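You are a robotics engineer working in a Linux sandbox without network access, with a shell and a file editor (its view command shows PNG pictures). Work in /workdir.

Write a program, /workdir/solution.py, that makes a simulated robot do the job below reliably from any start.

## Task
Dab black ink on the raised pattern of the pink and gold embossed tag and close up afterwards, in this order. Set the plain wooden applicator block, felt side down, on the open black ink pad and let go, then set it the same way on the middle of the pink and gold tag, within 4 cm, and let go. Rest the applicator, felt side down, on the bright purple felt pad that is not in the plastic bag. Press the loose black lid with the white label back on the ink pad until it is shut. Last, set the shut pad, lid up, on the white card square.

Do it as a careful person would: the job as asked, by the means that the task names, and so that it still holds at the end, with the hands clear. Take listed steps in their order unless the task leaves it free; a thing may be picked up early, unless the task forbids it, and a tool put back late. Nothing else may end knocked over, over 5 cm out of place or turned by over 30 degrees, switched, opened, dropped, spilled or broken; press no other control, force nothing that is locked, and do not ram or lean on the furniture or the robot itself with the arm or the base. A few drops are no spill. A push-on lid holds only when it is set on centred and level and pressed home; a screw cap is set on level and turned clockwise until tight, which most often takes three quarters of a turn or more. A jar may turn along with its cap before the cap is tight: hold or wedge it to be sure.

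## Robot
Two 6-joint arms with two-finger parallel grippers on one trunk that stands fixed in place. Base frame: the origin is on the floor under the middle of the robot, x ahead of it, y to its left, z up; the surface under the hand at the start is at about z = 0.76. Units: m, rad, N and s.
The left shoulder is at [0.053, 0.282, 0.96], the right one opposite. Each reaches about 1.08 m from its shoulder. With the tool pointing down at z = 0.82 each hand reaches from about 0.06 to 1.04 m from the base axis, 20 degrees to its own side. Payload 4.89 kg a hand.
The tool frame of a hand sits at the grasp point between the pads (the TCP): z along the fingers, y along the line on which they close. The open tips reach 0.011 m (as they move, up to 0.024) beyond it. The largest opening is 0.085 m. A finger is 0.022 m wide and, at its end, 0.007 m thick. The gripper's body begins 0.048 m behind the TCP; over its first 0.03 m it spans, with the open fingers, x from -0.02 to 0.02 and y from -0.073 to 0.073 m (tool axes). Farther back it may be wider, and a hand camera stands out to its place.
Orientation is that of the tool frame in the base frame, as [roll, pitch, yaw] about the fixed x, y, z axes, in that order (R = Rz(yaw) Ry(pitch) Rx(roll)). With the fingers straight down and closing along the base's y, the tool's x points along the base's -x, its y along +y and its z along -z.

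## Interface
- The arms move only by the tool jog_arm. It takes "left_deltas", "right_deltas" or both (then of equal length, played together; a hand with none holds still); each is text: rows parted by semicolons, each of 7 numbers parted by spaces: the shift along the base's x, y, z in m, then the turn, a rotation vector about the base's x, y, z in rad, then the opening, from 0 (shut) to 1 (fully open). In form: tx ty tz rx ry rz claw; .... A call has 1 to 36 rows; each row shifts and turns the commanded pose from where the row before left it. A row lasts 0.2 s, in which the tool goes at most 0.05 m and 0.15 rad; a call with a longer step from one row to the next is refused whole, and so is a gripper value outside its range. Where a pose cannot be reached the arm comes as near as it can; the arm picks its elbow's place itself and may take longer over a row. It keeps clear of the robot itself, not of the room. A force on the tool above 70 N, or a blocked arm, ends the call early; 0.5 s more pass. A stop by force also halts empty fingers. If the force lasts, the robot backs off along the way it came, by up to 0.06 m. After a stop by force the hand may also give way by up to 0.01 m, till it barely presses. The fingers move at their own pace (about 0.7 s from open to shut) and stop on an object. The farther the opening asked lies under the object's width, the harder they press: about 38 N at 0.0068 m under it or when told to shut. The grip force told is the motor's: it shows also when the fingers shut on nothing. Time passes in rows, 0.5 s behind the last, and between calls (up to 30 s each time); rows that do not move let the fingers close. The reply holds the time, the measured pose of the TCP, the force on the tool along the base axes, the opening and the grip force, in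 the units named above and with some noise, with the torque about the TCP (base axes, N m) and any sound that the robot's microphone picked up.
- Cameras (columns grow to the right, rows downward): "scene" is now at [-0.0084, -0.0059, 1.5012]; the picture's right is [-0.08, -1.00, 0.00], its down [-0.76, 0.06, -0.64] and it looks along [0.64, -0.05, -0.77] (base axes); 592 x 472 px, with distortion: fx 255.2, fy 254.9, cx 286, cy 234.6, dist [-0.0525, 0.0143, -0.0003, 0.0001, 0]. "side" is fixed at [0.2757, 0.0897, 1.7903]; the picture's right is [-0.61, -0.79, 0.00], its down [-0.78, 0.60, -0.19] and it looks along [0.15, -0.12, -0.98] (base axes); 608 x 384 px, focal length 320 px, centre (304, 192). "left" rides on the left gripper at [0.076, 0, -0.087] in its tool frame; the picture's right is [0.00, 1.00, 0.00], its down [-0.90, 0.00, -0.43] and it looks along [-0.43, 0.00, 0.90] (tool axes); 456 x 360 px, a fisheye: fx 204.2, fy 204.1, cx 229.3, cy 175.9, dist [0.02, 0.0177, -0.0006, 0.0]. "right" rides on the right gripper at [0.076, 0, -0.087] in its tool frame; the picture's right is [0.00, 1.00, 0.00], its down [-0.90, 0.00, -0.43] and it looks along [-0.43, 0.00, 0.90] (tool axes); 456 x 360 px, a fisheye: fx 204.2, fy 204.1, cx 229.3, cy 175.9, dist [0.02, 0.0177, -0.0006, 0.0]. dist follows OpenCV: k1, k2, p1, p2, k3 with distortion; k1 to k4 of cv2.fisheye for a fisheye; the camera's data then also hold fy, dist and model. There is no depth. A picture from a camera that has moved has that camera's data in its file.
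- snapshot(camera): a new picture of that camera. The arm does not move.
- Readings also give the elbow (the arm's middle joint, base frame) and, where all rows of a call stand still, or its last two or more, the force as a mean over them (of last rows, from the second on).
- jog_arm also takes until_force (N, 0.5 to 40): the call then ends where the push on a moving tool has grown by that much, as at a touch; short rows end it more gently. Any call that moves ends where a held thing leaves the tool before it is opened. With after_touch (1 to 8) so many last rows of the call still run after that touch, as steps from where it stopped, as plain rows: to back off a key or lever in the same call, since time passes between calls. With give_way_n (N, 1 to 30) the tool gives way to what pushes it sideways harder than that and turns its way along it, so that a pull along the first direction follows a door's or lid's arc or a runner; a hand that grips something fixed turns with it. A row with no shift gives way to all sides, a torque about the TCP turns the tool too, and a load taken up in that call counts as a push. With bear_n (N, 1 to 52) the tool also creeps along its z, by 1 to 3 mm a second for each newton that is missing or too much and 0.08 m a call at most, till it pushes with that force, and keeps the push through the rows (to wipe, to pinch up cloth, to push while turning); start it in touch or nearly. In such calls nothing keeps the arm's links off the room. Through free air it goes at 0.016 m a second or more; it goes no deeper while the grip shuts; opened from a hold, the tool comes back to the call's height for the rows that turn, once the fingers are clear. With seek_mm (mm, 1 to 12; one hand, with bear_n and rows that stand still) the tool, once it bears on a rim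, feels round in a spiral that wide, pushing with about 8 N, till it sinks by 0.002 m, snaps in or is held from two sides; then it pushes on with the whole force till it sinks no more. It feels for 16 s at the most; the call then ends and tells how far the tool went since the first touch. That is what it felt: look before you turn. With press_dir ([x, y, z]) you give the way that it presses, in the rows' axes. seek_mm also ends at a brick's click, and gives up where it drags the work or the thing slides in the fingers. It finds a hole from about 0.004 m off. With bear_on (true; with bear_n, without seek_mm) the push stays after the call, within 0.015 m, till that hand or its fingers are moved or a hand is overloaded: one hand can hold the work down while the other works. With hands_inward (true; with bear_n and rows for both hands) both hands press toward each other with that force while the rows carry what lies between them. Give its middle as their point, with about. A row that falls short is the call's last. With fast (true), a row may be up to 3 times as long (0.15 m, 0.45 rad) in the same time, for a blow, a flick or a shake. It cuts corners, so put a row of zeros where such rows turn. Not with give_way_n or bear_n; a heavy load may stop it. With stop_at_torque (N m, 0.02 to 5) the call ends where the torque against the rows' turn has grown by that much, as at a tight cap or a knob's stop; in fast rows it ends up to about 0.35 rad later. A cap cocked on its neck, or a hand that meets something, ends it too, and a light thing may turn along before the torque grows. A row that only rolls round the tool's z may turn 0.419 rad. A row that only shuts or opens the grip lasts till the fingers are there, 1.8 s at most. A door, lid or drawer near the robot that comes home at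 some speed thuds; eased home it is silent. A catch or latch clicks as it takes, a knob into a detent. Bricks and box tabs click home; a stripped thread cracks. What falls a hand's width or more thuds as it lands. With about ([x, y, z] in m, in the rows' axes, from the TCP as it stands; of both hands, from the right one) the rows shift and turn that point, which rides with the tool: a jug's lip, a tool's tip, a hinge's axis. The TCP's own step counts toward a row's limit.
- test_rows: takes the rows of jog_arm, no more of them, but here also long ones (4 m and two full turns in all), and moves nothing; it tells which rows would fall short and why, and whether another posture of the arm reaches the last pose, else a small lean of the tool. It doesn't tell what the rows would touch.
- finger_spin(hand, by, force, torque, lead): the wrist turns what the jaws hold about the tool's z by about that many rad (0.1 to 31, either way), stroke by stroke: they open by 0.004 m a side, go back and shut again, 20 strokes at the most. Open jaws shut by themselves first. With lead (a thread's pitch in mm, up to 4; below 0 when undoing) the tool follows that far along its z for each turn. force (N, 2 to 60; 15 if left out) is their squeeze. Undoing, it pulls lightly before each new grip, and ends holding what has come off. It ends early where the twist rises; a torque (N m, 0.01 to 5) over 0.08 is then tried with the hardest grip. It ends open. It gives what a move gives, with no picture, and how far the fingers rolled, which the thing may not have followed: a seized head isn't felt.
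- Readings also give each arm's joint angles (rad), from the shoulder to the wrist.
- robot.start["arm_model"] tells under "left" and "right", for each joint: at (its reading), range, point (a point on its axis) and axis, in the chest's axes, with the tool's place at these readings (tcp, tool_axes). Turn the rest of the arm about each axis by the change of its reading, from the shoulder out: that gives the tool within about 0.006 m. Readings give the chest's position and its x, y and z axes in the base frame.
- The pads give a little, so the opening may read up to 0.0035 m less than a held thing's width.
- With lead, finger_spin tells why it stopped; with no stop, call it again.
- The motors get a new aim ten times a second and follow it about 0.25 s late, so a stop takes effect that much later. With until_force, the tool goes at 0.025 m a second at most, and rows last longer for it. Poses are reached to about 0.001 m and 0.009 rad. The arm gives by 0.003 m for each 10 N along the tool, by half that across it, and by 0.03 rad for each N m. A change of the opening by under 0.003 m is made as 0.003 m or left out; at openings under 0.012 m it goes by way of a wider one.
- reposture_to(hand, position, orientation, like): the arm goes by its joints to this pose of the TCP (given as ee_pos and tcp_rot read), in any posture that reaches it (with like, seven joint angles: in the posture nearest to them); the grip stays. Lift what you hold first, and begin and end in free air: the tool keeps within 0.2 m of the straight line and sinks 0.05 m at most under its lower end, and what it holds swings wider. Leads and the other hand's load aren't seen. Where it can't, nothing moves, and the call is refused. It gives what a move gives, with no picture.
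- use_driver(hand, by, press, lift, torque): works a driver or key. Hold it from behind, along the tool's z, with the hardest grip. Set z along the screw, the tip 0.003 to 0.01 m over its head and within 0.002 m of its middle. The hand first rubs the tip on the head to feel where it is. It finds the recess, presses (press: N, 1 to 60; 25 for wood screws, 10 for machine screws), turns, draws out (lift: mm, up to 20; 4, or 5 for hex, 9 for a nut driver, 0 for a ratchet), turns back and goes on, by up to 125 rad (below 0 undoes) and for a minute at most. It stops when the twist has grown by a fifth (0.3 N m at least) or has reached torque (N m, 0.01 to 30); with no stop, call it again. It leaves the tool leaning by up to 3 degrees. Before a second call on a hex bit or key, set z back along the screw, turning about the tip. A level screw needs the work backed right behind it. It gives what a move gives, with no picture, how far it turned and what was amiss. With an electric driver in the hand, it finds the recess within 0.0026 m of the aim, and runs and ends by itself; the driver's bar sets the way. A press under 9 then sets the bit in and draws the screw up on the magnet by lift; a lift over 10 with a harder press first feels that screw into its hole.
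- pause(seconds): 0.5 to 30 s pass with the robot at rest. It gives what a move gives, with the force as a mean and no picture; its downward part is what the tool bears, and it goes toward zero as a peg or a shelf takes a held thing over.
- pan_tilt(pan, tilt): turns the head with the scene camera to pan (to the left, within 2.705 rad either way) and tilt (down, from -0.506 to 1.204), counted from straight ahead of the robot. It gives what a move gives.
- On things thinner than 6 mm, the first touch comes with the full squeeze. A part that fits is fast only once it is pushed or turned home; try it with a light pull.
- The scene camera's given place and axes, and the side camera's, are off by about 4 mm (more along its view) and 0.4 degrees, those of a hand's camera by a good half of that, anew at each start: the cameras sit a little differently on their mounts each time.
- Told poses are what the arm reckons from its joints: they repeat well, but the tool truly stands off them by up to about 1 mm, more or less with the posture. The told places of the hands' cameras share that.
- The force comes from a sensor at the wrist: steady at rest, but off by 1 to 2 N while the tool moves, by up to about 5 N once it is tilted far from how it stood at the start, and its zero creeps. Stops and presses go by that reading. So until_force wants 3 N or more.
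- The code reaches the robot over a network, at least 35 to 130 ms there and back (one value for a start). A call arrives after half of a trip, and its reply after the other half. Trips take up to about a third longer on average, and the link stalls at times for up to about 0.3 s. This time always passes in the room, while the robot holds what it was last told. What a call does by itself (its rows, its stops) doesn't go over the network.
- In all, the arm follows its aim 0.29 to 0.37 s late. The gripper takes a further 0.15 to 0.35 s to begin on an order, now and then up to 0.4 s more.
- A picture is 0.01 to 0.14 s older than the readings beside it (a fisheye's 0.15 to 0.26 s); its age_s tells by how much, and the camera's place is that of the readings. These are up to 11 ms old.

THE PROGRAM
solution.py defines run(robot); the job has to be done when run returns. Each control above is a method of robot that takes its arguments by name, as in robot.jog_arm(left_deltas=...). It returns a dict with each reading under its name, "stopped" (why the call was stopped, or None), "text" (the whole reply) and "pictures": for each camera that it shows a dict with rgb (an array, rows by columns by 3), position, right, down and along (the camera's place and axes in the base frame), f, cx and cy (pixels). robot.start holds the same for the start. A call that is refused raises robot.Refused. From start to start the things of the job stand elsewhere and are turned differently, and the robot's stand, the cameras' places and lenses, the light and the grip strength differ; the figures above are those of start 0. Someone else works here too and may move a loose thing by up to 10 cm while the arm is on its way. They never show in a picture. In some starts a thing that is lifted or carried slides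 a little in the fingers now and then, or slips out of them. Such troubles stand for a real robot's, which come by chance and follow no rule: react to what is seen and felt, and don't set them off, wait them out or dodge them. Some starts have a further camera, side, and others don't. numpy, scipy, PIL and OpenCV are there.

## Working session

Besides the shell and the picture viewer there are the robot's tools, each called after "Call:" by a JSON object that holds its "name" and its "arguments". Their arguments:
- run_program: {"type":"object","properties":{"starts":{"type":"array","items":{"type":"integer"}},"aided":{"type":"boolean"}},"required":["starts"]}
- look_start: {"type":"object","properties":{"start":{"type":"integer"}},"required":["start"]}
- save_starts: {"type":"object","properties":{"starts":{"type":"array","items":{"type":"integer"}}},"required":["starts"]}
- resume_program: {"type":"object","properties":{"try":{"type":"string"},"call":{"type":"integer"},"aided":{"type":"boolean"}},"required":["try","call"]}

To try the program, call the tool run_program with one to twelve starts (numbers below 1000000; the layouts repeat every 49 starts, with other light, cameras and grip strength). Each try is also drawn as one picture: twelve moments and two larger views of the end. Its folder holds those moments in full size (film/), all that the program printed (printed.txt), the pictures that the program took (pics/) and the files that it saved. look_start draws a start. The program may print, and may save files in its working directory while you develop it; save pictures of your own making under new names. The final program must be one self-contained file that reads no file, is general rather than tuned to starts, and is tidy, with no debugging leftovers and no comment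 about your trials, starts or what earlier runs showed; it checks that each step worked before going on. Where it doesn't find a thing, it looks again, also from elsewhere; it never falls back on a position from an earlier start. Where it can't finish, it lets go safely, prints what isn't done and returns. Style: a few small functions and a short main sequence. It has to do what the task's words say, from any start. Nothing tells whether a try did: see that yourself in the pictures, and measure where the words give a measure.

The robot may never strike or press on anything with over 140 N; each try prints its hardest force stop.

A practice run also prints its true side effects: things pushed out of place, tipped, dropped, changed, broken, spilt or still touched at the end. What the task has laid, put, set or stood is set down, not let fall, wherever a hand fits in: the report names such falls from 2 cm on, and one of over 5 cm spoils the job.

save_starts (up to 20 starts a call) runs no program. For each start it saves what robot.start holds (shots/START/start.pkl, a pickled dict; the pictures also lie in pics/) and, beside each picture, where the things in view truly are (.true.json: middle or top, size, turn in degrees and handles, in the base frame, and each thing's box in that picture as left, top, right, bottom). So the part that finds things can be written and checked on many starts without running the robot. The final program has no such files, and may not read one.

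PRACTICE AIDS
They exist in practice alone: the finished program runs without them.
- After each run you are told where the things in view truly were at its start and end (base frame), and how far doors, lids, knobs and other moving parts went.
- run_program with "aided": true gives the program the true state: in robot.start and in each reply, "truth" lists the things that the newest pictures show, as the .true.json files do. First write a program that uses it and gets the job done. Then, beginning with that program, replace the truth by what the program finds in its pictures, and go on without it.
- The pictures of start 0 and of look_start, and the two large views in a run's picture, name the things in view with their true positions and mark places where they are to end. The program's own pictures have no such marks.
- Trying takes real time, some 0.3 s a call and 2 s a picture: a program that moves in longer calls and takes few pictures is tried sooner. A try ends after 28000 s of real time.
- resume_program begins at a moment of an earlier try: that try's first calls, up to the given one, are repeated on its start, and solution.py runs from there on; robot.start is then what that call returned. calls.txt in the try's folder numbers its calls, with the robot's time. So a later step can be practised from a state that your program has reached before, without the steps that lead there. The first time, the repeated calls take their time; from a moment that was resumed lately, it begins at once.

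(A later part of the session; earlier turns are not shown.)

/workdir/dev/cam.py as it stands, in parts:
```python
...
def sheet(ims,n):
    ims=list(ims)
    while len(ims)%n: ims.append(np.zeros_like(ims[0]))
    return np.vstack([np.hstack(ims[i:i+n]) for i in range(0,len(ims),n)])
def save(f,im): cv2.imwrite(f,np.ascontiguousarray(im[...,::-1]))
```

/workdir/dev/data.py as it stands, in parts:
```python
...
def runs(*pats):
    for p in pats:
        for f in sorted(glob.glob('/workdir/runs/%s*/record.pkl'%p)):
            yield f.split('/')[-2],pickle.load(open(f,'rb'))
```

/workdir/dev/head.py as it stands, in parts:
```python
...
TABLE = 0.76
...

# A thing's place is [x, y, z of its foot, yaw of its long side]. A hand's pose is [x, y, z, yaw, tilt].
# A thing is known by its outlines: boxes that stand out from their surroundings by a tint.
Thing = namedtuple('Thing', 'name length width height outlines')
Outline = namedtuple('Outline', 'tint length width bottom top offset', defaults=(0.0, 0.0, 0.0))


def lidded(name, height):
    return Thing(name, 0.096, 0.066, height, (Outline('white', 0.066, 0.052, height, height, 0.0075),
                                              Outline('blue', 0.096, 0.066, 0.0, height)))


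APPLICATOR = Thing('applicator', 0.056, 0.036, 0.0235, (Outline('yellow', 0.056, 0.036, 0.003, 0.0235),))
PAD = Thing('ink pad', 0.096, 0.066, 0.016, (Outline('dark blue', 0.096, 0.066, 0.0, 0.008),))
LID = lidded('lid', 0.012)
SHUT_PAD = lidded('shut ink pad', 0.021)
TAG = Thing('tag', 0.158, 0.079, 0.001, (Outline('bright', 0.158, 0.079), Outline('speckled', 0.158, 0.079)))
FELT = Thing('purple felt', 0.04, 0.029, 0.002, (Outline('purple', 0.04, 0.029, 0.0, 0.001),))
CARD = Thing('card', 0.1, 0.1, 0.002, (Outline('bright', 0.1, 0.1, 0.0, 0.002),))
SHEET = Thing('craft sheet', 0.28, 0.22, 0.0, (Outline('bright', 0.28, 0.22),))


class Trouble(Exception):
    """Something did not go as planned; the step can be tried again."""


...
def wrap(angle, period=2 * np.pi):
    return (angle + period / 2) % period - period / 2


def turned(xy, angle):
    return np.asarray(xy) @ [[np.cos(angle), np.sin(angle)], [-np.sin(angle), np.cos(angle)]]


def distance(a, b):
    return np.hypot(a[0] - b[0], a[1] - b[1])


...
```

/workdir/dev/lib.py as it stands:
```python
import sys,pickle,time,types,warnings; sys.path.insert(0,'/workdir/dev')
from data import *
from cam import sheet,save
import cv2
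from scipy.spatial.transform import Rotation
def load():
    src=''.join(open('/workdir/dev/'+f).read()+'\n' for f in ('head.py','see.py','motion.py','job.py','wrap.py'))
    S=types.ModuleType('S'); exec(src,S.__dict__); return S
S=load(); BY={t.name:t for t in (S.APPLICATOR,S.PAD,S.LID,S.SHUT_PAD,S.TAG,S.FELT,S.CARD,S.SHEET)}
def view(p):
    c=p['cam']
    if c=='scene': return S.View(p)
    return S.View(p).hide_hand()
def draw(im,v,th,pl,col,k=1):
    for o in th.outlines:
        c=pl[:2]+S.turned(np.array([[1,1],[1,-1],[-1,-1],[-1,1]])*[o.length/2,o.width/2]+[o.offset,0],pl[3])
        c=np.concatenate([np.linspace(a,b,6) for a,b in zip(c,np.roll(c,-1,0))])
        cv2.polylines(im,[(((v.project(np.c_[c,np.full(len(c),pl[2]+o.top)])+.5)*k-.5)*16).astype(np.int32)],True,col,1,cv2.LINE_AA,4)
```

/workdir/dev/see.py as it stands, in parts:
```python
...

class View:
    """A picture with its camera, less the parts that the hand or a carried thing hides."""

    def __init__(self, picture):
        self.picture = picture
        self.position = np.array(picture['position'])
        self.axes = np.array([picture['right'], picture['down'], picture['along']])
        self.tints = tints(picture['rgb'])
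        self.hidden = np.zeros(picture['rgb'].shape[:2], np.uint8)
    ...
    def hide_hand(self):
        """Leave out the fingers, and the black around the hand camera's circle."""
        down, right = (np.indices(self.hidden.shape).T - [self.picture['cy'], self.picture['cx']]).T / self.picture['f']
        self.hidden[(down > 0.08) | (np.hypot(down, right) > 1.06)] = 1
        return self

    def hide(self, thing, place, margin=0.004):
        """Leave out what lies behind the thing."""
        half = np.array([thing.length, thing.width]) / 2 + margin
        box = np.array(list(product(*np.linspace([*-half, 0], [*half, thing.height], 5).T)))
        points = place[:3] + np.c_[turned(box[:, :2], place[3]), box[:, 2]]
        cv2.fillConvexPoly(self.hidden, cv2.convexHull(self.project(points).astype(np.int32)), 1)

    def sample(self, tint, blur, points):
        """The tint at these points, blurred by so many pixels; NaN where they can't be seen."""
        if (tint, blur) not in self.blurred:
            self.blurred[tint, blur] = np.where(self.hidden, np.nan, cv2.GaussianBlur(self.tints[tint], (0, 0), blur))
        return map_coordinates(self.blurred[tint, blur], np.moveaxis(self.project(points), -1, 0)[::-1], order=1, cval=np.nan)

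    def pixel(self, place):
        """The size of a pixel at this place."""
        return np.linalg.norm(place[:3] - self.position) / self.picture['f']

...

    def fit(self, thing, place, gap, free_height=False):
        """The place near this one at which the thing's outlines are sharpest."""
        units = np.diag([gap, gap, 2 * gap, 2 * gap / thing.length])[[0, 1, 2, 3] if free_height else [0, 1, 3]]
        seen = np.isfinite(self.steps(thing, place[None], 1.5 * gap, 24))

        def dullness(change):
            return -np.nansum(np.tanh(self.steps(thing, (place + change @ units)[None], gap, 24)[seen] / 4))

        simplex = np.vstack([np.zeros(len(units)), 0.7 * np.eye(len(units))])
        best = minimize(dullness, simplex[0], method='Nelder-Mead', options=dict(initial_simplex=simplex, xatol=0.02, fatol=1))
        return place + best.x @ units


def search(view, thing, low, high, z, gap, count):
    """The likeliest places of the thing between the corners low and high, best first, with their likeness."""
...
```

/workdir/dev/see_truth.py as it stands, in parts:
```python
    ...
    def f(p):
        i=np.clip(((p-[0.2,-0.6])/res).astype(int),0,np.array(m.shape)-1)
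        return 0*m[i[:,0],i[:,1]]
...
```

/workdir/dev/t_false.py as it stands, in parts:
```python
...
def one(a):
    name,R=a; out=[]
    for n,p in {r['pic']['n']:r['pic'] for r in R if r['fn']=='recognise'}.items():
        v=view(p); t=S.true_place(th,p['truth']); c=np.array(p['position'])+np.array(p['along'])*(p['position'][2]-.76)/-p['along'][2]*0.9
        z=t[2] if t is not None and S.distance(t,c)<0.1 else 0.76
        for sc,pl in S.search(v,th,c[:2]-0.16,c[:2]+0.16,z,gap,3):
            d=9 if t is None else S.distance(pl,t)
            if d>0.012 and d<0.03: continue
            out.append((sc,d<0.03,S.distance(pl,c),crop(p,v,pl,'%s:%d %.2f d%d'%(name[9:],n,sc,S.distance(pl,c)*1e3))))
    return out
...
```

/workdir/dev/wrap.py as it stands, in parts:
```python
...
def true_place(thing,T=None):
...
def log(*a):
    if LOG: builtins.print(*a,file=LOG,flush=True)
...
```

View /workdir/dev/a.png

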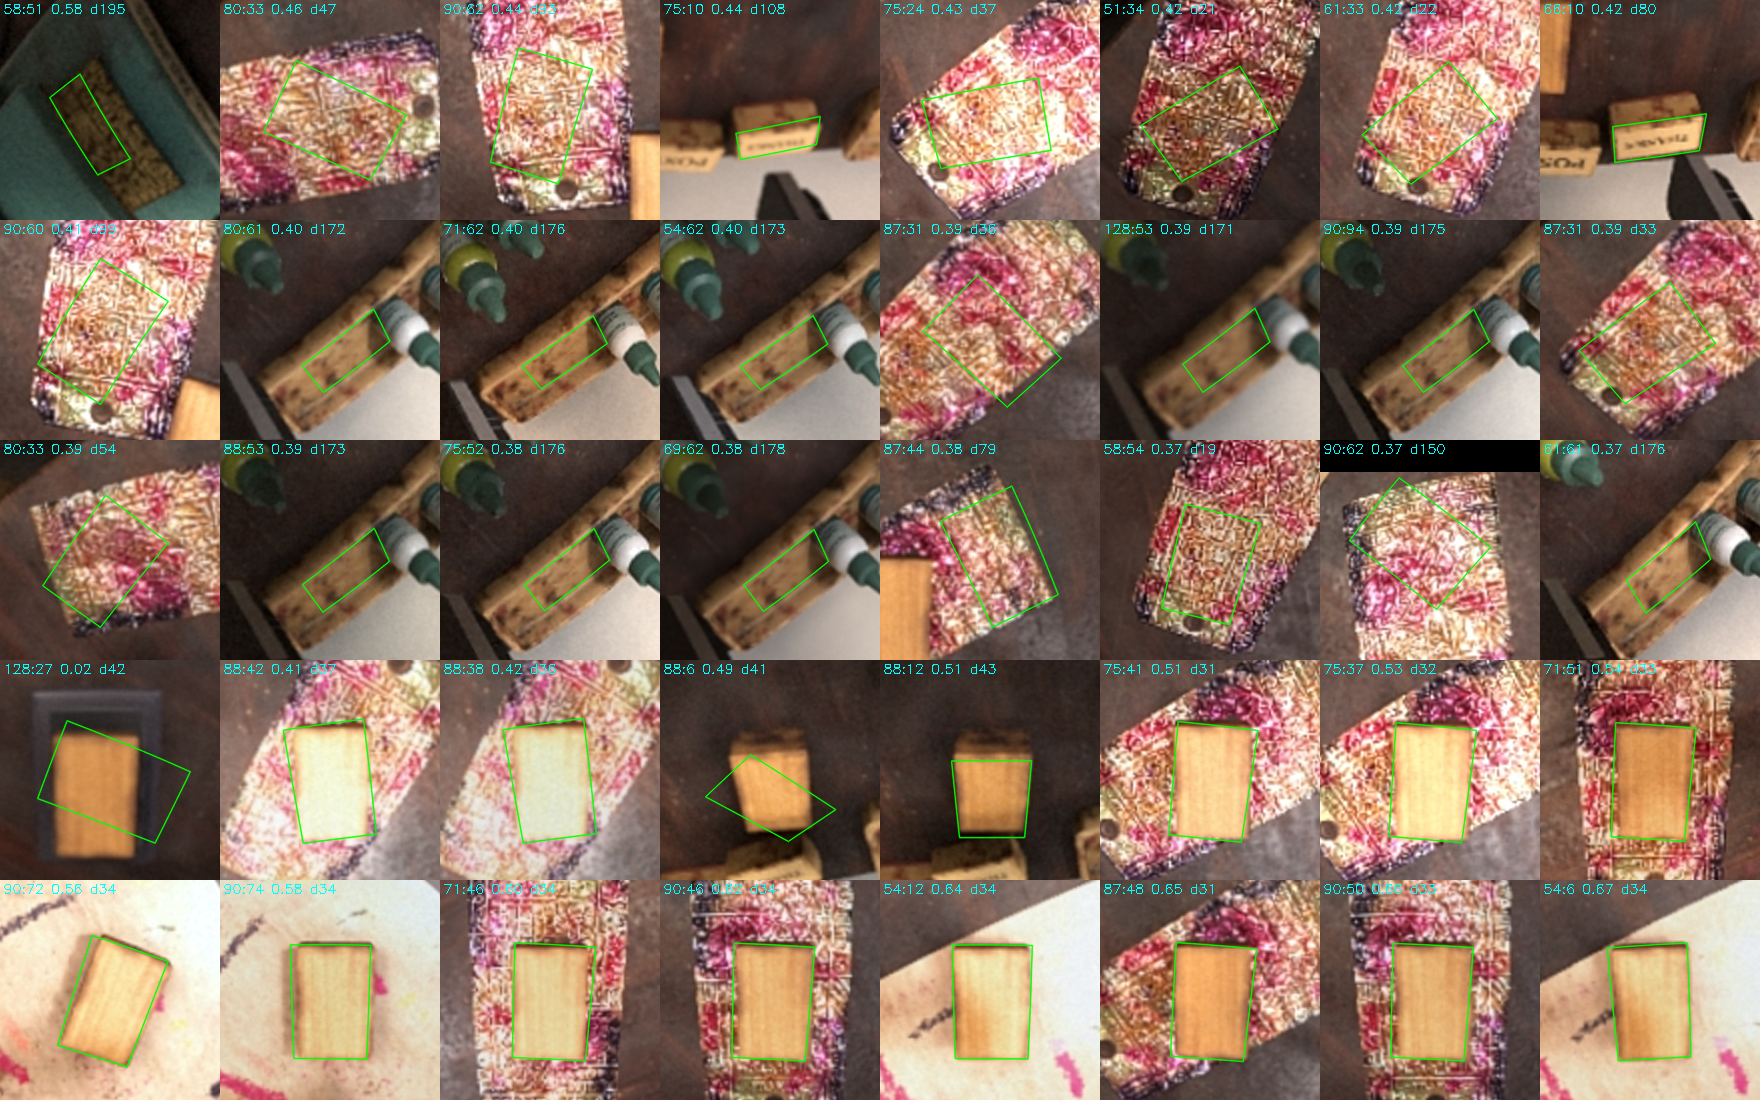

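```bash
cd /workdir/dev; cat > t_app.py <<'E'
from lib import *
from multiprocessing import Pool
import itertools
T0=S.tints
def mk(kr,off,sc):
    def tints(rgb):
        t=T0(rgb); f=rgb.astype(np.float32); g=np.log(f[...,1]+25)
        t['rough']=cv2.blur(np.abs(g-cv2.medianBlur(g,5)),(3,3))
        t['yellow']=(np.log(f[...,1]+off)-np.log(f[...,2]+off))/sc-kr*t['rough']
        return t
    return tints
def face(v,th,pl):
    g=np.array(list(itertools.product(np.linspace(-.02,.02,15),np.linspace(-.01,.01,8))))
    return np.nanmean(v.sample('rough',0.7,np.c_[pl[:2]+S.turned(g,pl[3]),np.full(len(g),pl[2]+th.height)]))
PICS=[(name,n,p) for name,R in runs('020','021') for n,p in {r['pic']['n']:r['pic'] for r in R if r['fn']=='recognise' and r['thing'] in('applicator','tag','purple felt')}.items()]
def one(a):
    i,kr,off,sc,bot=a; name,n,p=PICS[i]; S.tints=mk(kr,off,sc); out=[]
    th=S.APPLICATOR._replace(outlines=(S.Outline('yellow',0.056,0.036,bot,0.0235),))
    v=view(p); t=S.true_place(th,p['truth']); c=np.array(p['position'])+np.array(p['along'])*(p['position'][2]-.76)/-p['along'][2]*0.9
    z=t[2] if t is not None and S.distance(t,c)<0.1 else 0.76
    got=False
    for s,pl in S.search(v,th,c[:2]-0.12,c[:2]+0.12,z,0.005,3):
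        d=9 if t is None else S.distance(pl,t)
        if d<0.03 and got: continue
        if d<0.03:
            got=True
            for g in (0.003,0.002): pl=v.fit(th,pl,g)
            if S.distance(pl,c)<0.07: out.append((1,s,face(v,th,pl),S.distance(pl,t)*1e3,abs(np.degrees(S.wrap(pl[3]-t[3],np.pi))),name[9:],n))
        else: out.append((0,s,face(v,th,pl),0,0,name[9:],n))
    if not got and t is not None and S.distance(t,c)<0.07: out.append((1,0,0,99,99,name[9:],n))
    return out
if __name__=='__main__':
  cv2.setNumThreads(0); P=Pool(2); warnings.simplefilter('ignore')
  for cfg in eval(sys.argv[1]):
    A=sum(P.map(one,[(i,*cfg) for i in range(len(PICS))]),[])
    T=np.array([a[1:5] for a in A if a[0]]); F=np.array([a[1:3] for a in A if not a[0] and a[1]>0.25])
    q=lambda x:np.round(np.nanpercentile(x,[0,5,50,95,100]),3)
    print(cfg,len(T),'\n score',q(T[:,0]),'rough',q(T[:,1]),'\n err',q(T[:,2]),'yaw',q(T[:,3]),'\n false',len(F),q(F[:,0]),'rough',q(F[:,1]))
    print('  smooth false:',[(a[5],a[6],round(a[1],2),round(float(a[2]),3)) for a in sorted(A,key=lambda a:-a[1]) if not a[0] and a[2]<0.03][:5])
    print('  weak true:',[(a[5],a[6],round(a[1],2)) for a in sorted(A,key=lambda a:a[1]) if a[0]][:5])
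E
time OMP_NUM_THREADS=1 python3 -W ignore t_app.py "[(0,10,.25,.003),(10,10,.25,.008),(20,10,.25,.008),(10,10,.15,.008),(10,25,.15,.008),(10,25,.15,.012)]"
```

```text
(0, 10, 0.25, 0.003) 105 
 score [0.408 0.53  0.83  0.932 0.953] rough [0.006 0.008 0.013 0.019 0.023] 
 err [0.37  0.8   2.326 5.022 6.435] yaw [3.0000e-03 6.8000e-02 3.9000e-01 2.1910e+00 5.0445e+01] 
 false 92 [0.25  0.254 0.304 0.422 0.458] rough [0.007 0.012 0.052 0.158 0.213]
  smooth false: [('75', 10, np.float64(0.44), 0.021), ('66', 10, np.float64(0.42), 0.021), ('80', 10, np.float64(0.34), 0.016), ('128', 6, np.float64(0.33), 0.013), ('51', 6, np.float64(0.32), 0.026)]
  weak true: [('88', 42, np.float64(0.41)), ('88', 38, np.float64(0.42)), ('88', 6, np.float64(0.49)), ('88', 12, np.float64(0.51)), ('75', 41, np.float64(0.51))]
(10, 10, 0.25, 0.008) 105 
 score [0.418 0.625 0.915 0.965 0.993] rough [0.006 0.008 0.013 0.02  0.023] 
 err [ 0.248  0.948  2.568  5.259 11.194] yaw [4.0000e-03 3.9000e-02 6.3800e-01 5.8140e+00 1.3074e+01] 
 false 109 [0.254 0.261 0.316 0.438 0.536] rough [0.007 0.013 0.036 0.127 0.185]
  smooth false: [('88', 6, np.float64(0.54), 0.029), ('88', 12, np.float64(0.5), 0.03), ('75', 10, np.float64(0.47), 0.024), ('66', 10, np.float64(0.46), 0.028), ('58', 25, np.float64(0.39), 0.022)]
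  weak true: [('80', 6, np.float64(0.42)), ('54', 12, np.float64(0.47)), ('90', 72, np.float64(0.51)), ('90', 74, np.float64(0.52)), ('88', 6, np.float64(0.58))]
(20, 10, 0.25, 0.008) 105 
 score [0.391 0.524 0.923 0.996 1.   ] rough [0.006 0.008 0.013 0.02  0.023] 
 err [ 0.374  0.821  2.69   5.526 12.12 ] yaw [1.1000e-02 7.0000e-02 8.3500e-01 6.7400e+00 3.8686e+01] 
 false 156 [0.25  0.255 0.301 0.489 0.643] rough [0.006 0.01  0.023 0.08  0.117]
  smooth false: [('88', 6, np.float64(0.64), 0.029), ('51', 6, np.float64(0.55), 0.021), ('90', 11, np.float64(0.5), 0.021), ('75', 10, np.float64(0.49), 0.024), ('58', 25, np.float64(0.46), 0.022)]
  weak true: [('54', 12, np.float64(0.39)), ('90', 72, np.float64(0.47)), ('54', 6, np.float64(0.48)), ('90', 74, np.float64(0.49)), ('80', 10, np.float64(0.5))]
(10, 10, 0.15, 0.008) 105 
 score [0.731 0.827 0.978 0.995 0.998] rough [0.006 0.008 0.013 0.02  0.023] 
 err [0.233 0.565 2.382 5.163 7.178] yaw [2.000e-03 5.800e-02 5.880e-01 3.757e+00 6.111e+00] 
 false 176 [0.252 0.257 0.327 0.475 0.635] rough [0.005 0.01  0.032 0.124 0.188]
  smooth false: [('75', 10, np.float64(0.64), 0.025), ('66', 10, np.float64(0.59), 0.029), ('80', 10, np.float64(0.47), 0.017), ('90', 11, np.float64(0.46), 0.021), ('58', 71, np.float64(0.45), 0.018)]
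  weak true: [('90', 72, np.float64(0.73)), ('90', 74, np.float64(0.76)), ('88', 6, np.float64(0.77)), ('54', 12, np.float64(0.81)), ('88', 38, np.float64(0.82))]
(10, 25, 0.15, 0.008) 105 
 score [0.694 0.811 0.972 0.991 0.998] rough [0.006 0.008 0.013 0.02  0.023] 
 err [0.265 0.946 2.498 5.167 7.063] yaw [ 0.02   0.046  0.585  4.442 11.054] 
 false 165 [0.25  0.256 0.326 0.48  0.622] rough [0.007 0.011 0.03  0.123 0.185]
  smooth false: [('88', 6, np.float64(0.62), 0.029), ('75', 10, np.float64(0.62), 0.024), ('66', 10, np.float64(0.58), 0.024), ('88', 12, np.float64(0.58), 0.03), ('51', 6, np.float64(0.45), 0.022)]
  weak true: [('90', 72, np.float64(0.69)), ('88', 6, np.float64(0.7)), ('90', 74, np.float64(0.71)), ('88', 12, np.float64(0.74)), ('54', 12, np.float64(0.77))]
(10, 25, 0.15, 0.012) 105 
 score [0.696 0.813 0.974 0.991 0.998] rough [0.006 0.008 0.013 0.019 0.023] 
 err [0.111 0.668 2.434 5.15  5.917] yaw [0.012 0.057 0.619 2.032 6.193] 
 false 162 [0.25  0.257 0.322 0.481 0.637] rough [0.007 0.01  0.033 0.124 0.185]
  smooth false: [('75', 10, np.float64(0.63), 0.027), ('88', 6, np.float64(0.61), 0.029), ('51', 6, np.float64(0.46), 0.021), ('80', 10, np.float64(0.44), 0.018), ('80', 31, np.float64(0.44), 0.007)]
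  weak true: [('90', 72, np.float64(0.7)), ('90', 74, np.float64(0.72)), ('54', 12, np.float64(0.78)), ('71', 12, np.float64(0.8)), ('88', 38, np.float64(0.81))]
real	1m12.959s
user	2m9.368s
sys	0m10.422s
```

```bash
cd /workdir/dev; python3 - <<'E'
s=open('t_app.py').read()
a=s.index('def face'); b=s.index('PICS=')
s=s[:a]+'''def face(v,th,pl):
    g=np.array(list(itertools.product(np.linspace(-.021,.021,29),np.linspace(-.011,.011,12))))
    s=v.sample('bright',0.7,np.c_[pl[:2]+S.turned(g,pl[3]),np.full(len(g),pl[2]+th.height)]).reshape(29,12)*0.5
    return np.sqrt(np.nanmean((s[3:-3]-(s[:-6]+s[6:])/2)**2))
'''+s[b:]
s=s.replace("a[2]<0.03][:5]","a[2]<0.06][:8]").replace("round(a[1],2)","round(float(a[1]),2)")
s+="    print('  rough true:',[(a[5],a[6],round(float(a[2]),3)) for a in sorted(A,key=lambda a:-a[2]) if a[0]][:5])\n"
open('t_app.py','w').write(s)
E
time OMP_NUM_THREADS=1 python3 -W ignore t_app.py "[(0,10,.15,.008),(0,10,.15,.012),(0,25,.12,.012),(0,25,.12,.016),(3,25,.12,.012)]"
```

```text
(0, 10, 0.15, 0.008) 105 
 score [0.534 0.666 0.963 0.993 0.996] rough [0.007 0.011 0.015 0.027 0.033] 
 err [0.095 0.553 2.252 5.315 7.322] yaw [0.011 0.067 0.431 1.986 5.917] 
 false 170 [0.252 0.26  0.351 0.543 0.647] rough [0.013 0.026 0.148 0.271 0.349]
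  smooth false: [('80', 10, 0.48, 0.048), ('128', 6, 0.44, 0.059), ('51', 48, 0.43, 0.037), ('80', 31, 0.42, 0.013), ('80', 35, 0.4, 0.014), ('58', 71, 0.4, 0.024), ('58', 84, 0.38, 0.026), ('58', 6, 0.37, 0.059)]
  weak true: [('88', 6, 0.53), ('88', 42, 0.59), ('88', 38, 0.6), ('75', 41, 0.64), ('75', 37, 0.65)]
  rough true: [('71', 62, 0.018), ('71', 51, 0.018), ('69', 62, 0.016), ('75', 10, 0.016), ('71', 30, 0.015)]
(0, 10, 0.15, 0.012) 105 
 score [0.527 0.654 0.962 0.993 0.995] rough [0.007 0.011 0.015 0.027 0.033] 
 err [0.183 0.489 2.293 5.543 6.619] yaw [5.000e-03 7.700e-02 4.610e-01 2.311e+00 6.049e+00] 
 false 166 [0.252 0.265 0.345 0.54  0.655] rough [0.013 0.024 0.144 0.274 0.362]
  smooth false: [('80', 10, 0.47, 0.059), ('66', 6, 0.46, 0.036), ('51', 48, 0.43, 0.042), ('80', 31, 0.42, 0.013), ('80', 35, 0.4, 0.014), ('58', 71, 0.4, 0.024), ('58', 84, 0.38, 0.026), ('54', 6, 0.36, 0.034)]
  weak true: [('88', 6, 0.53), ('88', 38, 0.59), ('88', 42, 0.59), ('75', 41, 0.64), ('71', 51, 0.65)]
  rough true: [('79', 33, 0.033), ('79', 19, 0.031), ('79', 12, 0.03), ('79', 26, 0.029), ('79', 40, 0.029)]
(0, 25, 0.12, 0.012) 105 
 score [0.649 0.812 0.952 0.997 0.998] rough [0.007 0.011 0.015 0.027 0.033] 
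 err [0.155 0.554 2.464 5.531 6.049] yaw [0.009 0.036 0.367 1.674 3.117] 
 false 187 [0.251 0.265 0.352 0.553 0.706] rough [0.013 0.025 0.133 0.277 0.364]
  smooth false: [('80', 31, 0.48, 0.013), ('66', 6, 0.47, 0.037), ('128', 6, 0.46, 0.057), ('80', 35, 0.45, 0.014), ('75', 10, 0.44, 0.046), ('58', 71, 0.42, 0.023), ('54', 6, 0.4, 0.034), ('58', 84, 0.39, 0.026)]
  weak true: [('88', 42, 0.65), ('88', 38, 0.65), ('75', 41, 0.7), ('75', 37, 0.72), ('71', 51, 0.74)]
  rough true: [('79', 33, 0.033), ('79', 19, 0.031), ('79', 12, 0.03), ('79', 40, 0.029), ('79', 26, 0.029)]
(0, 25, 0.12, 0.016) 105 
 score [0.643 0.812 0.956 0.997 0.998] rough [0.007 0.011 0.014 0.027 0.034] 
 err [0.217 0.408 2.299 5.24  6.088] yaw [0.004 0.036 0.41  1.406 2.188] 
 false 194 [0.251 0.266 0.342 0.564 0.706] rough [0.013 0.024 0.138 0.29  0.396]
  smooth false: [('80', 31, 0.48, 0.013), ('66', 6, 0.47, 0.044), ('75', 6, 0.45, 0.02), ('80', 35, 0.44, 0.014), ('75', 10, 0.44, 0.043), ('58', 71, 0.42, 0.023), ('54', 6, 0.4, 0.033), ('58', 84, 0.39, 0.026)]
  weak true: [('88', 42, 0.64), ('88', 38, 0.65), ('75', 41, 0.7), ('75', 37, 0.72), ('71', 51, 0.73)]
  rough true: [('79', 33, 0.034), ('79', 19, 0.031), ('79', 12, 0.03), ('79', 40, 0.029), ('79', 26, 0.028)]
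(3, 25, 0.12, 0.012) 105 
 score [0.725 0.839 0.967 0.997 0.998] rough [0.007 0.011 0.015 0.027 0.034] 
 err [0.112 0.624 2.39  5.353 5.691] yaw [2.000e-03 7.200e-02 4.540e-01 1.579e+00 3.088e+00] 
 false 183 [0.25  0.259 0.334 0.52  0.707] rough [0.013 0.024 0.132 0.295 0.401]
  smooth false: [('80', 10, 0.51, 0.056), ('80', 31, 0.49, 0.013), ('66', 6, 0.47, 0.036), ('128', 6, 0.46, 0.057), ('80', 35, 0.46, 0.014), ('75', 10, 0.44, 0.053), ('58', 71, 0.43, 0.023), ('58', 84, 0.4, 0.026)]
  weak true: [('88', 38, 0.72), ('88', 42, 0.73), ('90', 72, 0.8), ('75', 41, 0.83), ('90', 74, 0.83)]
  rough true: [('79', 33, 0.034), ('79', 19, 0.031), ('79', 12, 0.03), ('79', 40, 0.029), ('79', 26, 0.029)]
real	1m1.813s
user	1m47.935s
sys	0m10.242s
```

```bash
cd /workdir/dev; python3 - <<'E'
s=open('head.py').read()
a=s.index("# A thing's place is"); b=s.index('class Trouble')
s=s[:a]+'''# A thing's place is [x, y, z of its foot, yaw of its long side]. A hand's pose is [x, y, z, yaw, tilt].
# A thing is known by its outlines: boxes that stand out by a tint when compared at gap inside and outside.
Thing = namedtuple('Thing', 'name length width height gap least_likeness outlines')
Outline = namedtuple('Outline', 'tint length width bottom top offset', defaults=(0.0, 0.0, 0.0))


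def lidded(name, height):
    return Thing(name, 0.096, 0.066, height, 0.004, 0.5, (Outline('white', 0.068, 0.054, height, height, 0.0075),
                                                          Outline('blue', 0.096, 0.066, height - 0.012, height)))


APPLICATOR = Thing('applicator', 0.056, 0.036, 0.0235, 0.005, 0.55, (Outline('yellow', 0.056, 0.036, 0.016, 0.0235),))
PAD = Thing('ink pad', 0.096, 0.066, 0.016, 0.005, 0.6, (Outline('dark blue', 0.096, 0.066, 0.0, 0.008),))
LID = lidded('lid', 0.012)
SHUT_PAD = lidded('shut ink pad', 0.021)
TAG = Thing('tag', 0.158, 0.079, 0.001, 0.011, 0.3, (Outline('bright', 0.158, 0.079), Outline('speckled', 0.158, 0.079)))
FELT = Thing('purple felt', 0.04, 0.029, 0.002, 0.004, 0.75, (Outline('purple', 0.04, 0.029, 0.0, 0.001),))
CARD = Thing('card', 0.1, 0.1, 0.002, 0.008, 0.7, (Outline('bright', 0.1, 0.1, 0.0, 0.002),))
SHEET = Thing('craft sheet', 0.28, 0.22, 0.0, 0.02, 0.6, (Outline('bright', 0.28, 0.22),))


'''+s[b:]
open('head.py','w').write(s)
s=open('see.py').read()
a=s.index("    hue = "); b=s.index('class View')
s=s[:a]+'''    reddish, yellowish = np.moveaxis(-np.diff(np.log(rgb + 25)), -1, 0).copy()
    return {'bright': bright / 0.5,
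            'white': grey / np.percentile(grey, 99) / 0.3,
            'blue': bluish,
            'dark blue': bluish - 8 * np.maximum(bright - np.median(bright[grey > 8]) - 0.7, 0),
            'yellow': yellowish / 0.12,
            'purple': (np.minimum(red, blue) - green) / 0.4,
            'speckled': cv2.medianBlur(cv2.blur(np.abs(reddish - cv2.medianBlur(reddish, 5)), (3, 3)), 5) / 0.025}


'''+s[b:]
a=s.index("    def fit(self")
s=s[:a]+'''    def is_plain(self, thing, place):
        """Whether the thing's top is free of lettering and pattern. Grain along its length doesn't count."""
        grid = np.stack(np.meshgrid(np.linspace(-0.37, 0.37, 29) * thing.length, np.linspace(-0.3, 0.3, 12) * thing.width), -1)
        top = self.sample('bright', 0.7, place[:3] + np.insert(turned(grid, place[3]), 2, thing.height, axis=2))
        return np.mean((top[:, 3:-3] - (top[:, :-6] + top[:, 6:]) / 2) ** 2) < 0.1 ** 2

'''+s[a:]
s+='''

def refine(view, thing, place, free_height=False):
    for gap in np.geomspace(thing.gap, max(thing.gap / 3, 1.5 * view.pixel(place)), 3):
        place = view.fit(thing, place, gap, free_height)
    return place


def candidates(picture, thing):
    """Where the thing may be on the table, the likeliest place first."""
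    return [place for _, place in search(View(picture), thing, (0.22, -0.5), (1.14, 0.58), TABLE, thing.width / 7, 4)]


def recognise(picture, thing, near, z):
    """The thing's place in a hand camera's picture, if it is within a hand's breadth of near."""
    view = View(picture).hide_hand()
    for likeness, place in search(view, thing, near - 0.12, near + 0.12, z, thing.gap, 3):
        place = refine(view, thing, place)
        if likeness > thing.least_likeness and (thing is not APPLICATOR or view.is_plain(thing, place)):
            return place
    return None


def confirm(picture, thing, place, behind):
    """The thing's exact place, if what shows of it behind another thing is still at this place."""
    view = View(picture).hide_hand()
    view.hide(*behind)
    found = refine(view, thing, place)
    likeness, share_seen = view.likeness(thing, found[None], thing.gap, 12)
    return found if likeness > thing.least_likeness and share_seen > 0.15 and distance(found, place) < 0.015 else None


def in_fingers(picture, thing, expected):
    """The exact place of a carried thing, which may have slid a little."""
    return refine(View(picture), thing, expected, free_height=thing is not APPLICATOR)
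'''
open('see.py','w').write(s)
E
cat > t_conf.py <<'E'
from lib import *
from multiprocessing import Pool
rng=np.random.default_rng(0)
def one(a):
    name,R=a; out=[]
    for r in R:
        if r['fn']!='confirm' or 'behind' not in r['kw'] or r['true'] is None: continue
        th=BY[r['thing']]; cn,cp=r['kw']['behind']; ct=BY[cn]; p=r['pic']
        cp=S.true_place(ct,p['truth']); cp[3]=r['kw']['behind'][1][3] if ct is S.APPLICATOR else cp[3]
        if ct is S.SHUT_PAD: cp[3]=S.true_place(S.LID,p['truth'])[3]
        t0=time.time(); nz=lambda:np.r_[rng.uniform(-.004,.004,2),0,rng.uniform(-.03,.03)]
        c=S.in_fingers(p,ct,cp+nz()); v=view(p); v.hide(ct,c); t=r['true']
        g=S.refine(v,th,t+nz()); L,F=v.likeness(th,g[None],th.gap,12)
        d=S.turned((c-cp)[:2]-(g-t)[:2],-c[3])*1e3; per=np.pi/2 if th is S.CARD else np.pi
        out.append((cn,th.name,name[9:],p['n'],L[0],F[0],*d,np.degrees(S.wrap(c[3]-cp[3],np.pi)),np.degrees(S.wrap(g[3]-t[3],per)),(c[2]-cp[2])*1e3,S.distance(g,t)*1e3,time.time()-t0))
    return out
if __name__=='__main__':
  cv2.setNumThreads(0); np.set_printoptions(suppress=True,linewidth=160)
  A=sum(Pool(2).map(one,list(runs(*sys.argv[1:]))),[])
  for k in sorted({a[:2] for a in A}):
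    B=[a for a in A if a[:2]==k]; X=np.array([b[4:] for b in B])
    print(k,len(B),'like seen dlong dcross yawC yawT dz errT t')
    print('  min ',X.min(0).round(2)); print('  mean',X.mean(0).round(2)); print('  std ',X.std(0).round(2)); print('  max ',X.max(0).round(2))
    if k[0]=='lid':
        for b in B: print('    ',b[2],b[3],np.round(b[4:-1],2))
E
time OMP_NUM_THREADS=1 python3 t_conf.py 020 021
```

```text
('applicator', 'ink pad') 14 like seen dlong dcross yawC yawT dz errT t
  min  [  0.25   0.5  -11.08 -10.55 -12.26  -1.76   0.     0.64   0.09]
  mean [ 0.79  0.61 -1.01 -1.15  1.29 -0.36  0.    2.15  0.11]
  std  [0.21 0.09 4.57 4.76 6.06 0.68 0.   1.09 0.02]
  max  [ 0.97  0.77  7.16  6.51 16.41  0.73  0.    3.85  0.15]
('applicator', 'purple felt') 13 like seen dlong dcross yawC yawT dz errT t
  min  [  0.9    0.4  -12.04  -1.97  -0.81 -12.28   0.     1.35   0.08]
  mean [ 0.92  0.49  1.46  0.18  0.95 -4.68  0.    3.22  0.11]
  std  [0.01 0.07 8.31 2.36 1.44 4.07 0.   1.65 0.02]
  max  [ 0.93  0.67 11.96  7.15  4.43  0.36  0.    7.16  0.14]
('applicator', 'tag') 13 like seen dlong dcross yawC yawT dz errT t
  min  [  0.33   0.5   -9.11 -11.28  -9.27  -6.77   0.     0.72   0.13]
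  mean [ 0.55  0.63  0.29 -0.72  0.23 -1.15  0.    3.65  0.14]
  std  [0.13 0.08 5.4  3.39 4.5  2.52 0.   3.03 0.01]
  max  [ 0.71  0.75 14.92  2.96  8.29  1.34  0.   11.96  0.16]
('lid', 'ink pad') 14 like seen dlong dcross yawC yawT dz errT t
  min  [ 0.5   0.   -1.5  -3.49 -0.45 -1.28 -3.67  0.59  0.13]
  mean [ 0.9   0.35  0.26 -0.61  0.04 -0.38  0.57  2.64  0.16]
  std  [0.12 0.1  1.57 0.94 0.31 0.57 3.04 1.28 0.02]
  max  [0.98 0.4  4.12 0.18 0.53 0.63 8.49 4.99 0.19]
     51 74 [ 0.94  0.38  0.3  -0.1   0.53  0.6  -2.06  2.64]
     54 72 [ 0.91  0.38 -0.84  0.18  0.17 -0.28  1.75  1.34]
     58 100 [ 0.87  0.4  -1.21  0.14  0.38 -0.32  8.49  3.47]
     128 63 [ 0.97  0.38 -0.3  -0.97 -0.28 -0.35 -3.67  4.49]
     61 71 [ 0.91  0.38 -0.52  0.08  0.03 -0.82  4.81  2.56]
     66 63 [ 0.98  0.38  0.99 -0.01 -0.07 -0.24  2.11  4.99]
     69 72 [ 0.95  0.38 -0.61 -0.46  0.2   0.2  -1.23  2.9 ]
     71 72 [ 0.93  0.38 -0.52 -0.03 -0.24 -0.22 -2.85  1.86]
     75 75 [ 0.88  0.38 -1.5  -1.57  0.11 -1.24  1.45  1.47]
     80 71 [ 0.92  0.35 -0.45 -0.18  0.41 -0.34  0.04  3.69]
     87 68 [ 0.95  0.38  1.93 -1.04 -0.43 -0.68 -0.9   1.69]
     88 63 [ 0.93  0.38 -0.51 -0.53  0.35  0.63  0.72  0.59]
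     90 105 [ 0.98  0.38  2.8  -0.53 -0.45 -0.91 -0.13  1.39]
     90 125 [ 0.5   0.    4.12 -3.49 -0.12 -1.28 -0.57  3.95]
('shut ink pad', 'card') 13 like seen dlong dcross yawC yawT dz errT t
  min  [  0.73   0.38 -15.08  -1.6   -8.2   -0.59  -5.36   0.19   0.13]
  mean [ 0.94  0.4  -3.17  0.79 -0.69  0.37 -0.73  3.14  0.16]
  std  [0.07 0.05 4.19 2.1  2.18 0.93 3.63 1.71 0.01]
  max  [0.99 0.54 4.08 6.47 0.27 2.24 6.68 6.67 0.17]
real	0m6.116s
user	0m9.593s
sys	0m0.494s
```

```bash
cd /workdir/dev; cat > v_conf.py <<'E'
from lib import *
ims=[]
for name,R in runs(*sys.argv[3:]):
    for r in R:
        if r['fn']!='confirm' or 'behind' not in r['kw'] or r['true'] is None: continue
        th=BY[r['thing']]; cn,cp=r['kw']['behind']; ct=BY[cn]; p=r['pic']
        if not(cn.startswith(sys.argv[1]) and th.name.startswith(sys.argv[2])): continue
        cp=S.true_place(ct,p['truth'])
        if ct is S.SHUT_PAD: cp[3]=S.true_place(S.LID,p['truth'])[3]
        c=S.in_fingers(p,ct,cp); v=view(p); v.hide(ct,c); g=S.refine(v,th,r['true'])
        im=cv2.resize((255*(p['rgb']/255.)**0.7).astype(np.uint8),None,fx=1.5,fy=1.5,interpolation=cv2.INTER_CUBIC)
        draw(im,v,ct,c,(0,255,0),1.5); draw(im,v,th,g,(0,255,255),1.5)
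        im=im[60:460,192:492].copy(); cv2.putText(im,'%s:%d %.2f'%(name[9:],p['n'],v.likeness(th,g[None],th.gap,12)[0][0]),(3,13),0,0.5,(0,255,255),1); ims.append(im)
save('a.png',sheet(ims[:15],5))
E
python3 v_conf.py app ink 020 021; cp a.png b.png; python3 v_conf.py lid ink 020 021
```

```text
(no output)
```

View /workdir/dev/b.png

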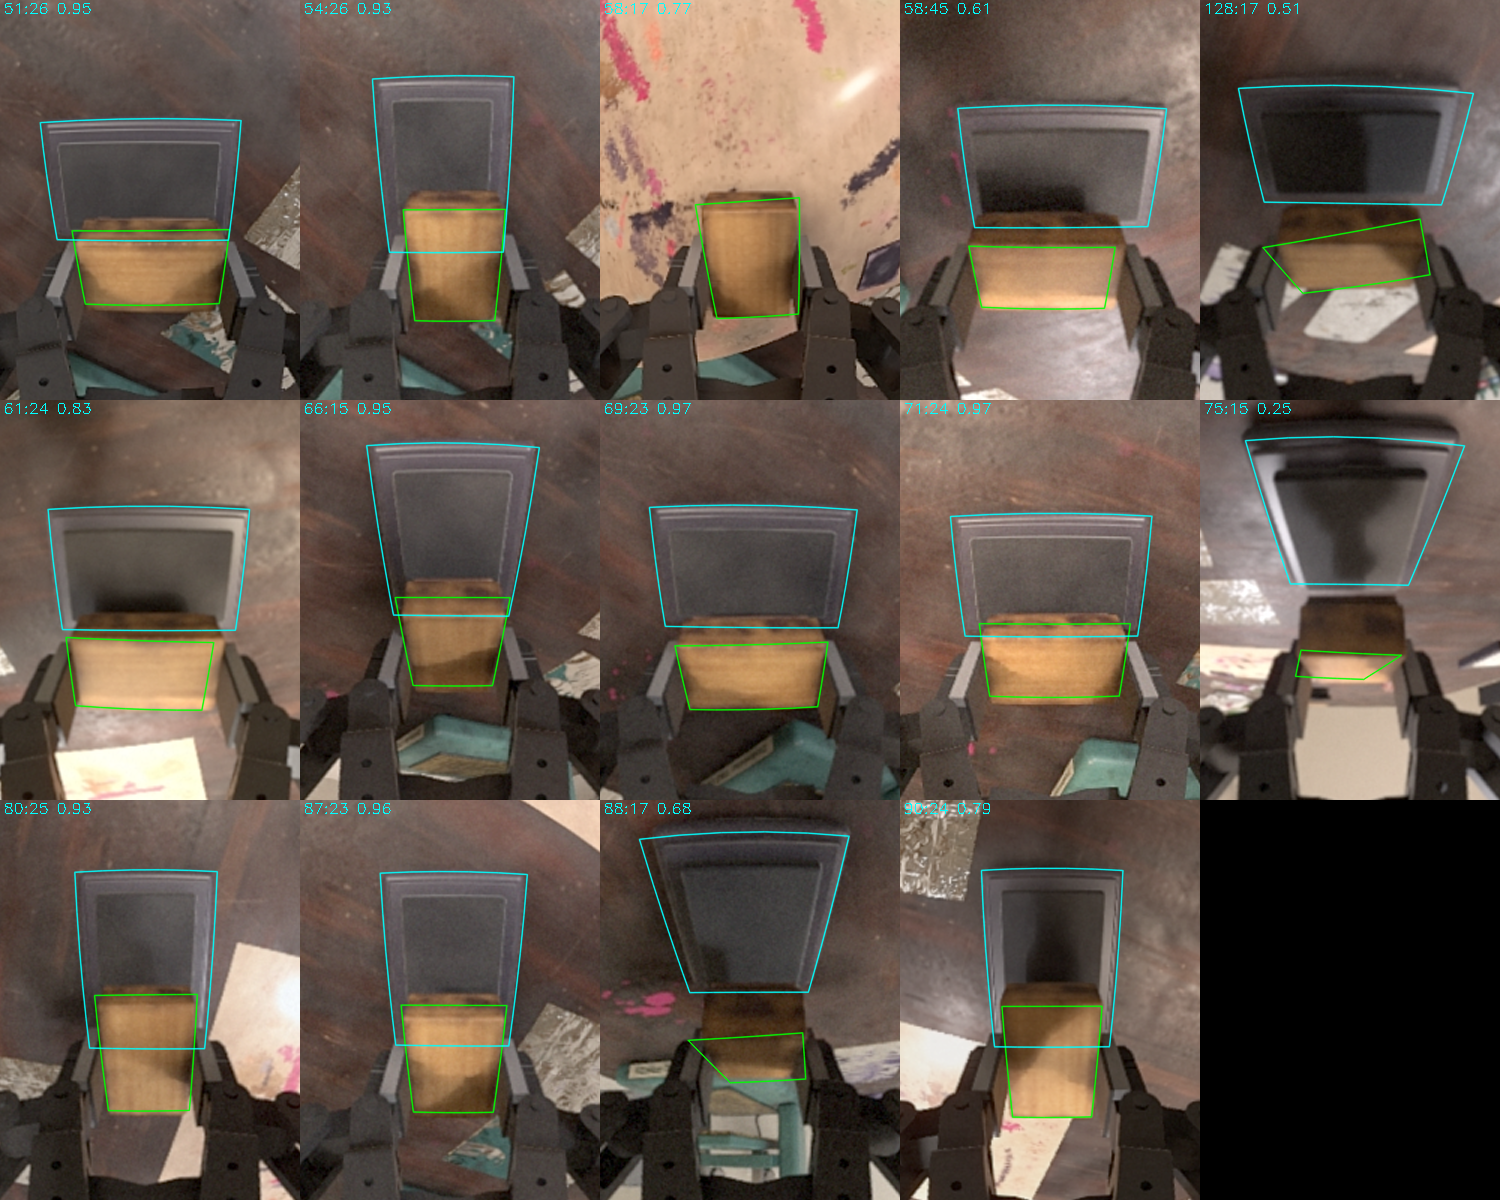

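View /workdir/dev/a.png

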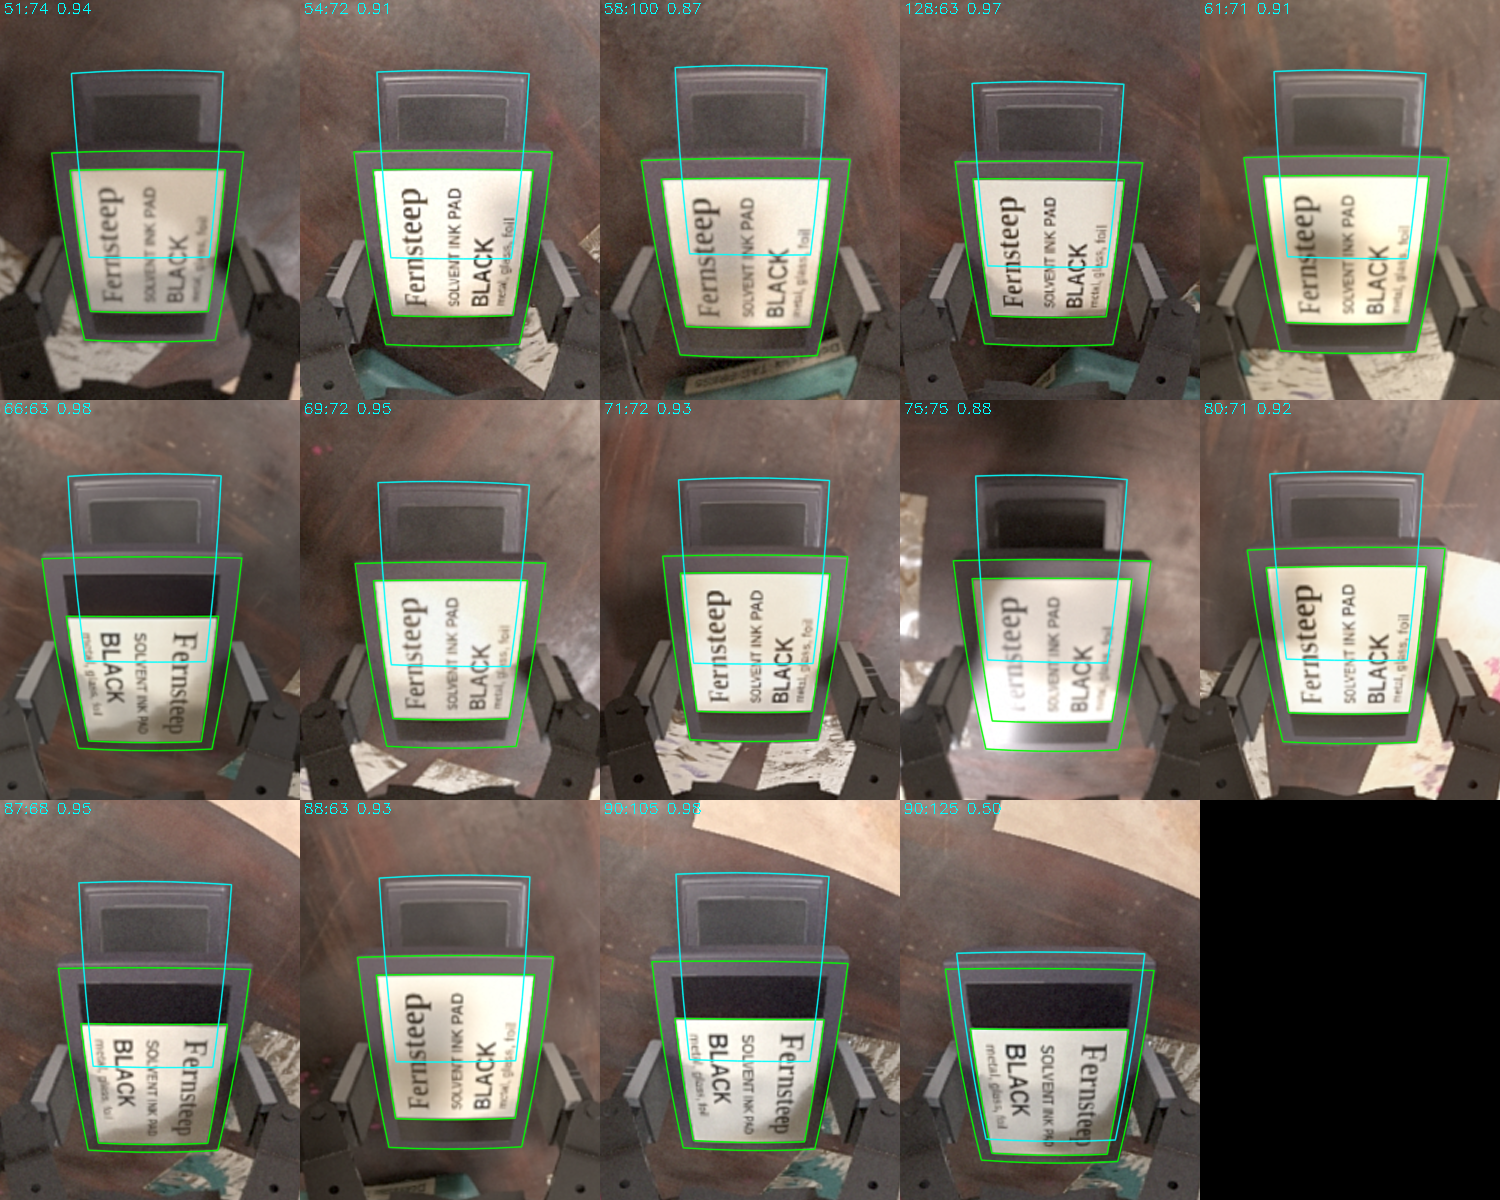

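```bash
cd /workdir/dev; grep -l seek *.py; cat exp_fine.py | head -60; grep -h -i "heard" /workdir/runs/02[01]*/log.txt | sed 's/.*\(heard.*\)/\1/' | sort | uniq -c | sort -rn | head -20
```

```text
def run(robot):
    log=open('log.txt','w'); say=print
    globals()['print']=lambda *a,**k: say(*a,file=log,flush=True)
    w=World(robot)
    for a in w.arms: a.park()
    w.note(robot.pan_tilt(pan=0.0,tilt=0.85)); w.snap('scene','s')
    def sh(tag):
        w.note(robot.pause(seconds=0.6)); F=w.last[lift.name+'_wrist_force']; M=w.last[lift.name+'_moment']; G=w.last[pin.name+'_wrist_force']
        w.snap('scene',tag)
        t=w.T.get('stained craft sheet'); a=w.T[APP]; say(tag,t['top_z'],a['foot_top_z'][0],F,G[1:]); return t['top_z']
    L,R=w.arms; p=w.pose(APP)
    lift,pin=R,L
    q=p[:2]+[0,0.085*pin.side]
    yaw=wrap(p[2]+0.6*lift.side,np.pi)-0.6*lift.side
    a=grasp_pose(p[:2],yaw,0,0.036,0.76,0.008)
    g=grasp_pose(q,-pin.side*np.radians(65),0.6,0.0,0.76,0.0)
    lift.claw=0.55; lift.move(np.r_[a[:2],0.88,a[3:]],a+[0,0,.02,0,0]); lift.move(a,step=0.01); lift.grip(0); sh('grip')
    lift.move(lift.at(a[2]+0.015),step=0.002); sh('up')
    pin.claw=0; pin.move(np.r_[g[:2],0.88,g[3:]],g+[0,0,.025,0,0]); pin.move(g-[0,0,.01,0,0],step=0.002,until_force=4)
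    pin.move(pin.at(pin.cmd[2]-0.003),step=0.002); sh('pin')
    b=lift.cmd.copy()
    for d in list(range(2,21,2))+list(range(25,101,5)):
        lift.move(b+[0,d*0.001*lift.side,0,0,0],step=0.0005)
        if sh(str(d))<0.772: break
    lift.move(lift.at(0.83)); lift.move(lift.cmd-[0,0.1,0,0,0]); sh('away')
    pin.move(pin.at(0.86)); pin.park(); lift.move(np.r_[0.68,-0.025,0.83,lift.cmd[3:]])
    lift.move(lift.at(0.78),step=0.004,until_force=3.5); lift.grip(0.05); lift.move(lift.at(0.86)); lift.park(); sh('down'); robot.pan_tilt(pan=0.0,tilt=-0.4)
      3 heard: snap stopped in row 21 (right hand): the force on the tool changed by as much as was asked; the commanded pose now lies on the row's li
      2 heard: snap stopped in row 19 (right hand): the force on the tool changed by as much as was asked; the commanded pose now lies on the row's li
      2 heard: snap
      1 heard: snap stopped in row 29 (left hand): the force on the tool changed by as much as was asked; the commanded pose now lies on the row's lin
      1 heard: snap stopped in row 27 (right hand): the force on the tool changed by as much as was asked; the commanded pose now lies on the row's li
      1 heard: snap stopped in row 25 (right hand): the force on the tool changed by as much as was asked; the commanded pose now lies on the row's li
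      1 heard: snap stopped in row 22 (left hand): the force on the tool changed by as much as was asked; the commanded pose now lies on the row's lin
      1 heard: snap stopped in row 20 (right hand): the force on the tool changed by as much as was asked; the commanded pose now lies on the row's li
      1 heard: snap stopped in row 18 (right hand): the force on the tool changed by as much as was asked; the commanded pose now lies on the row's li
      1 heard: pop
```

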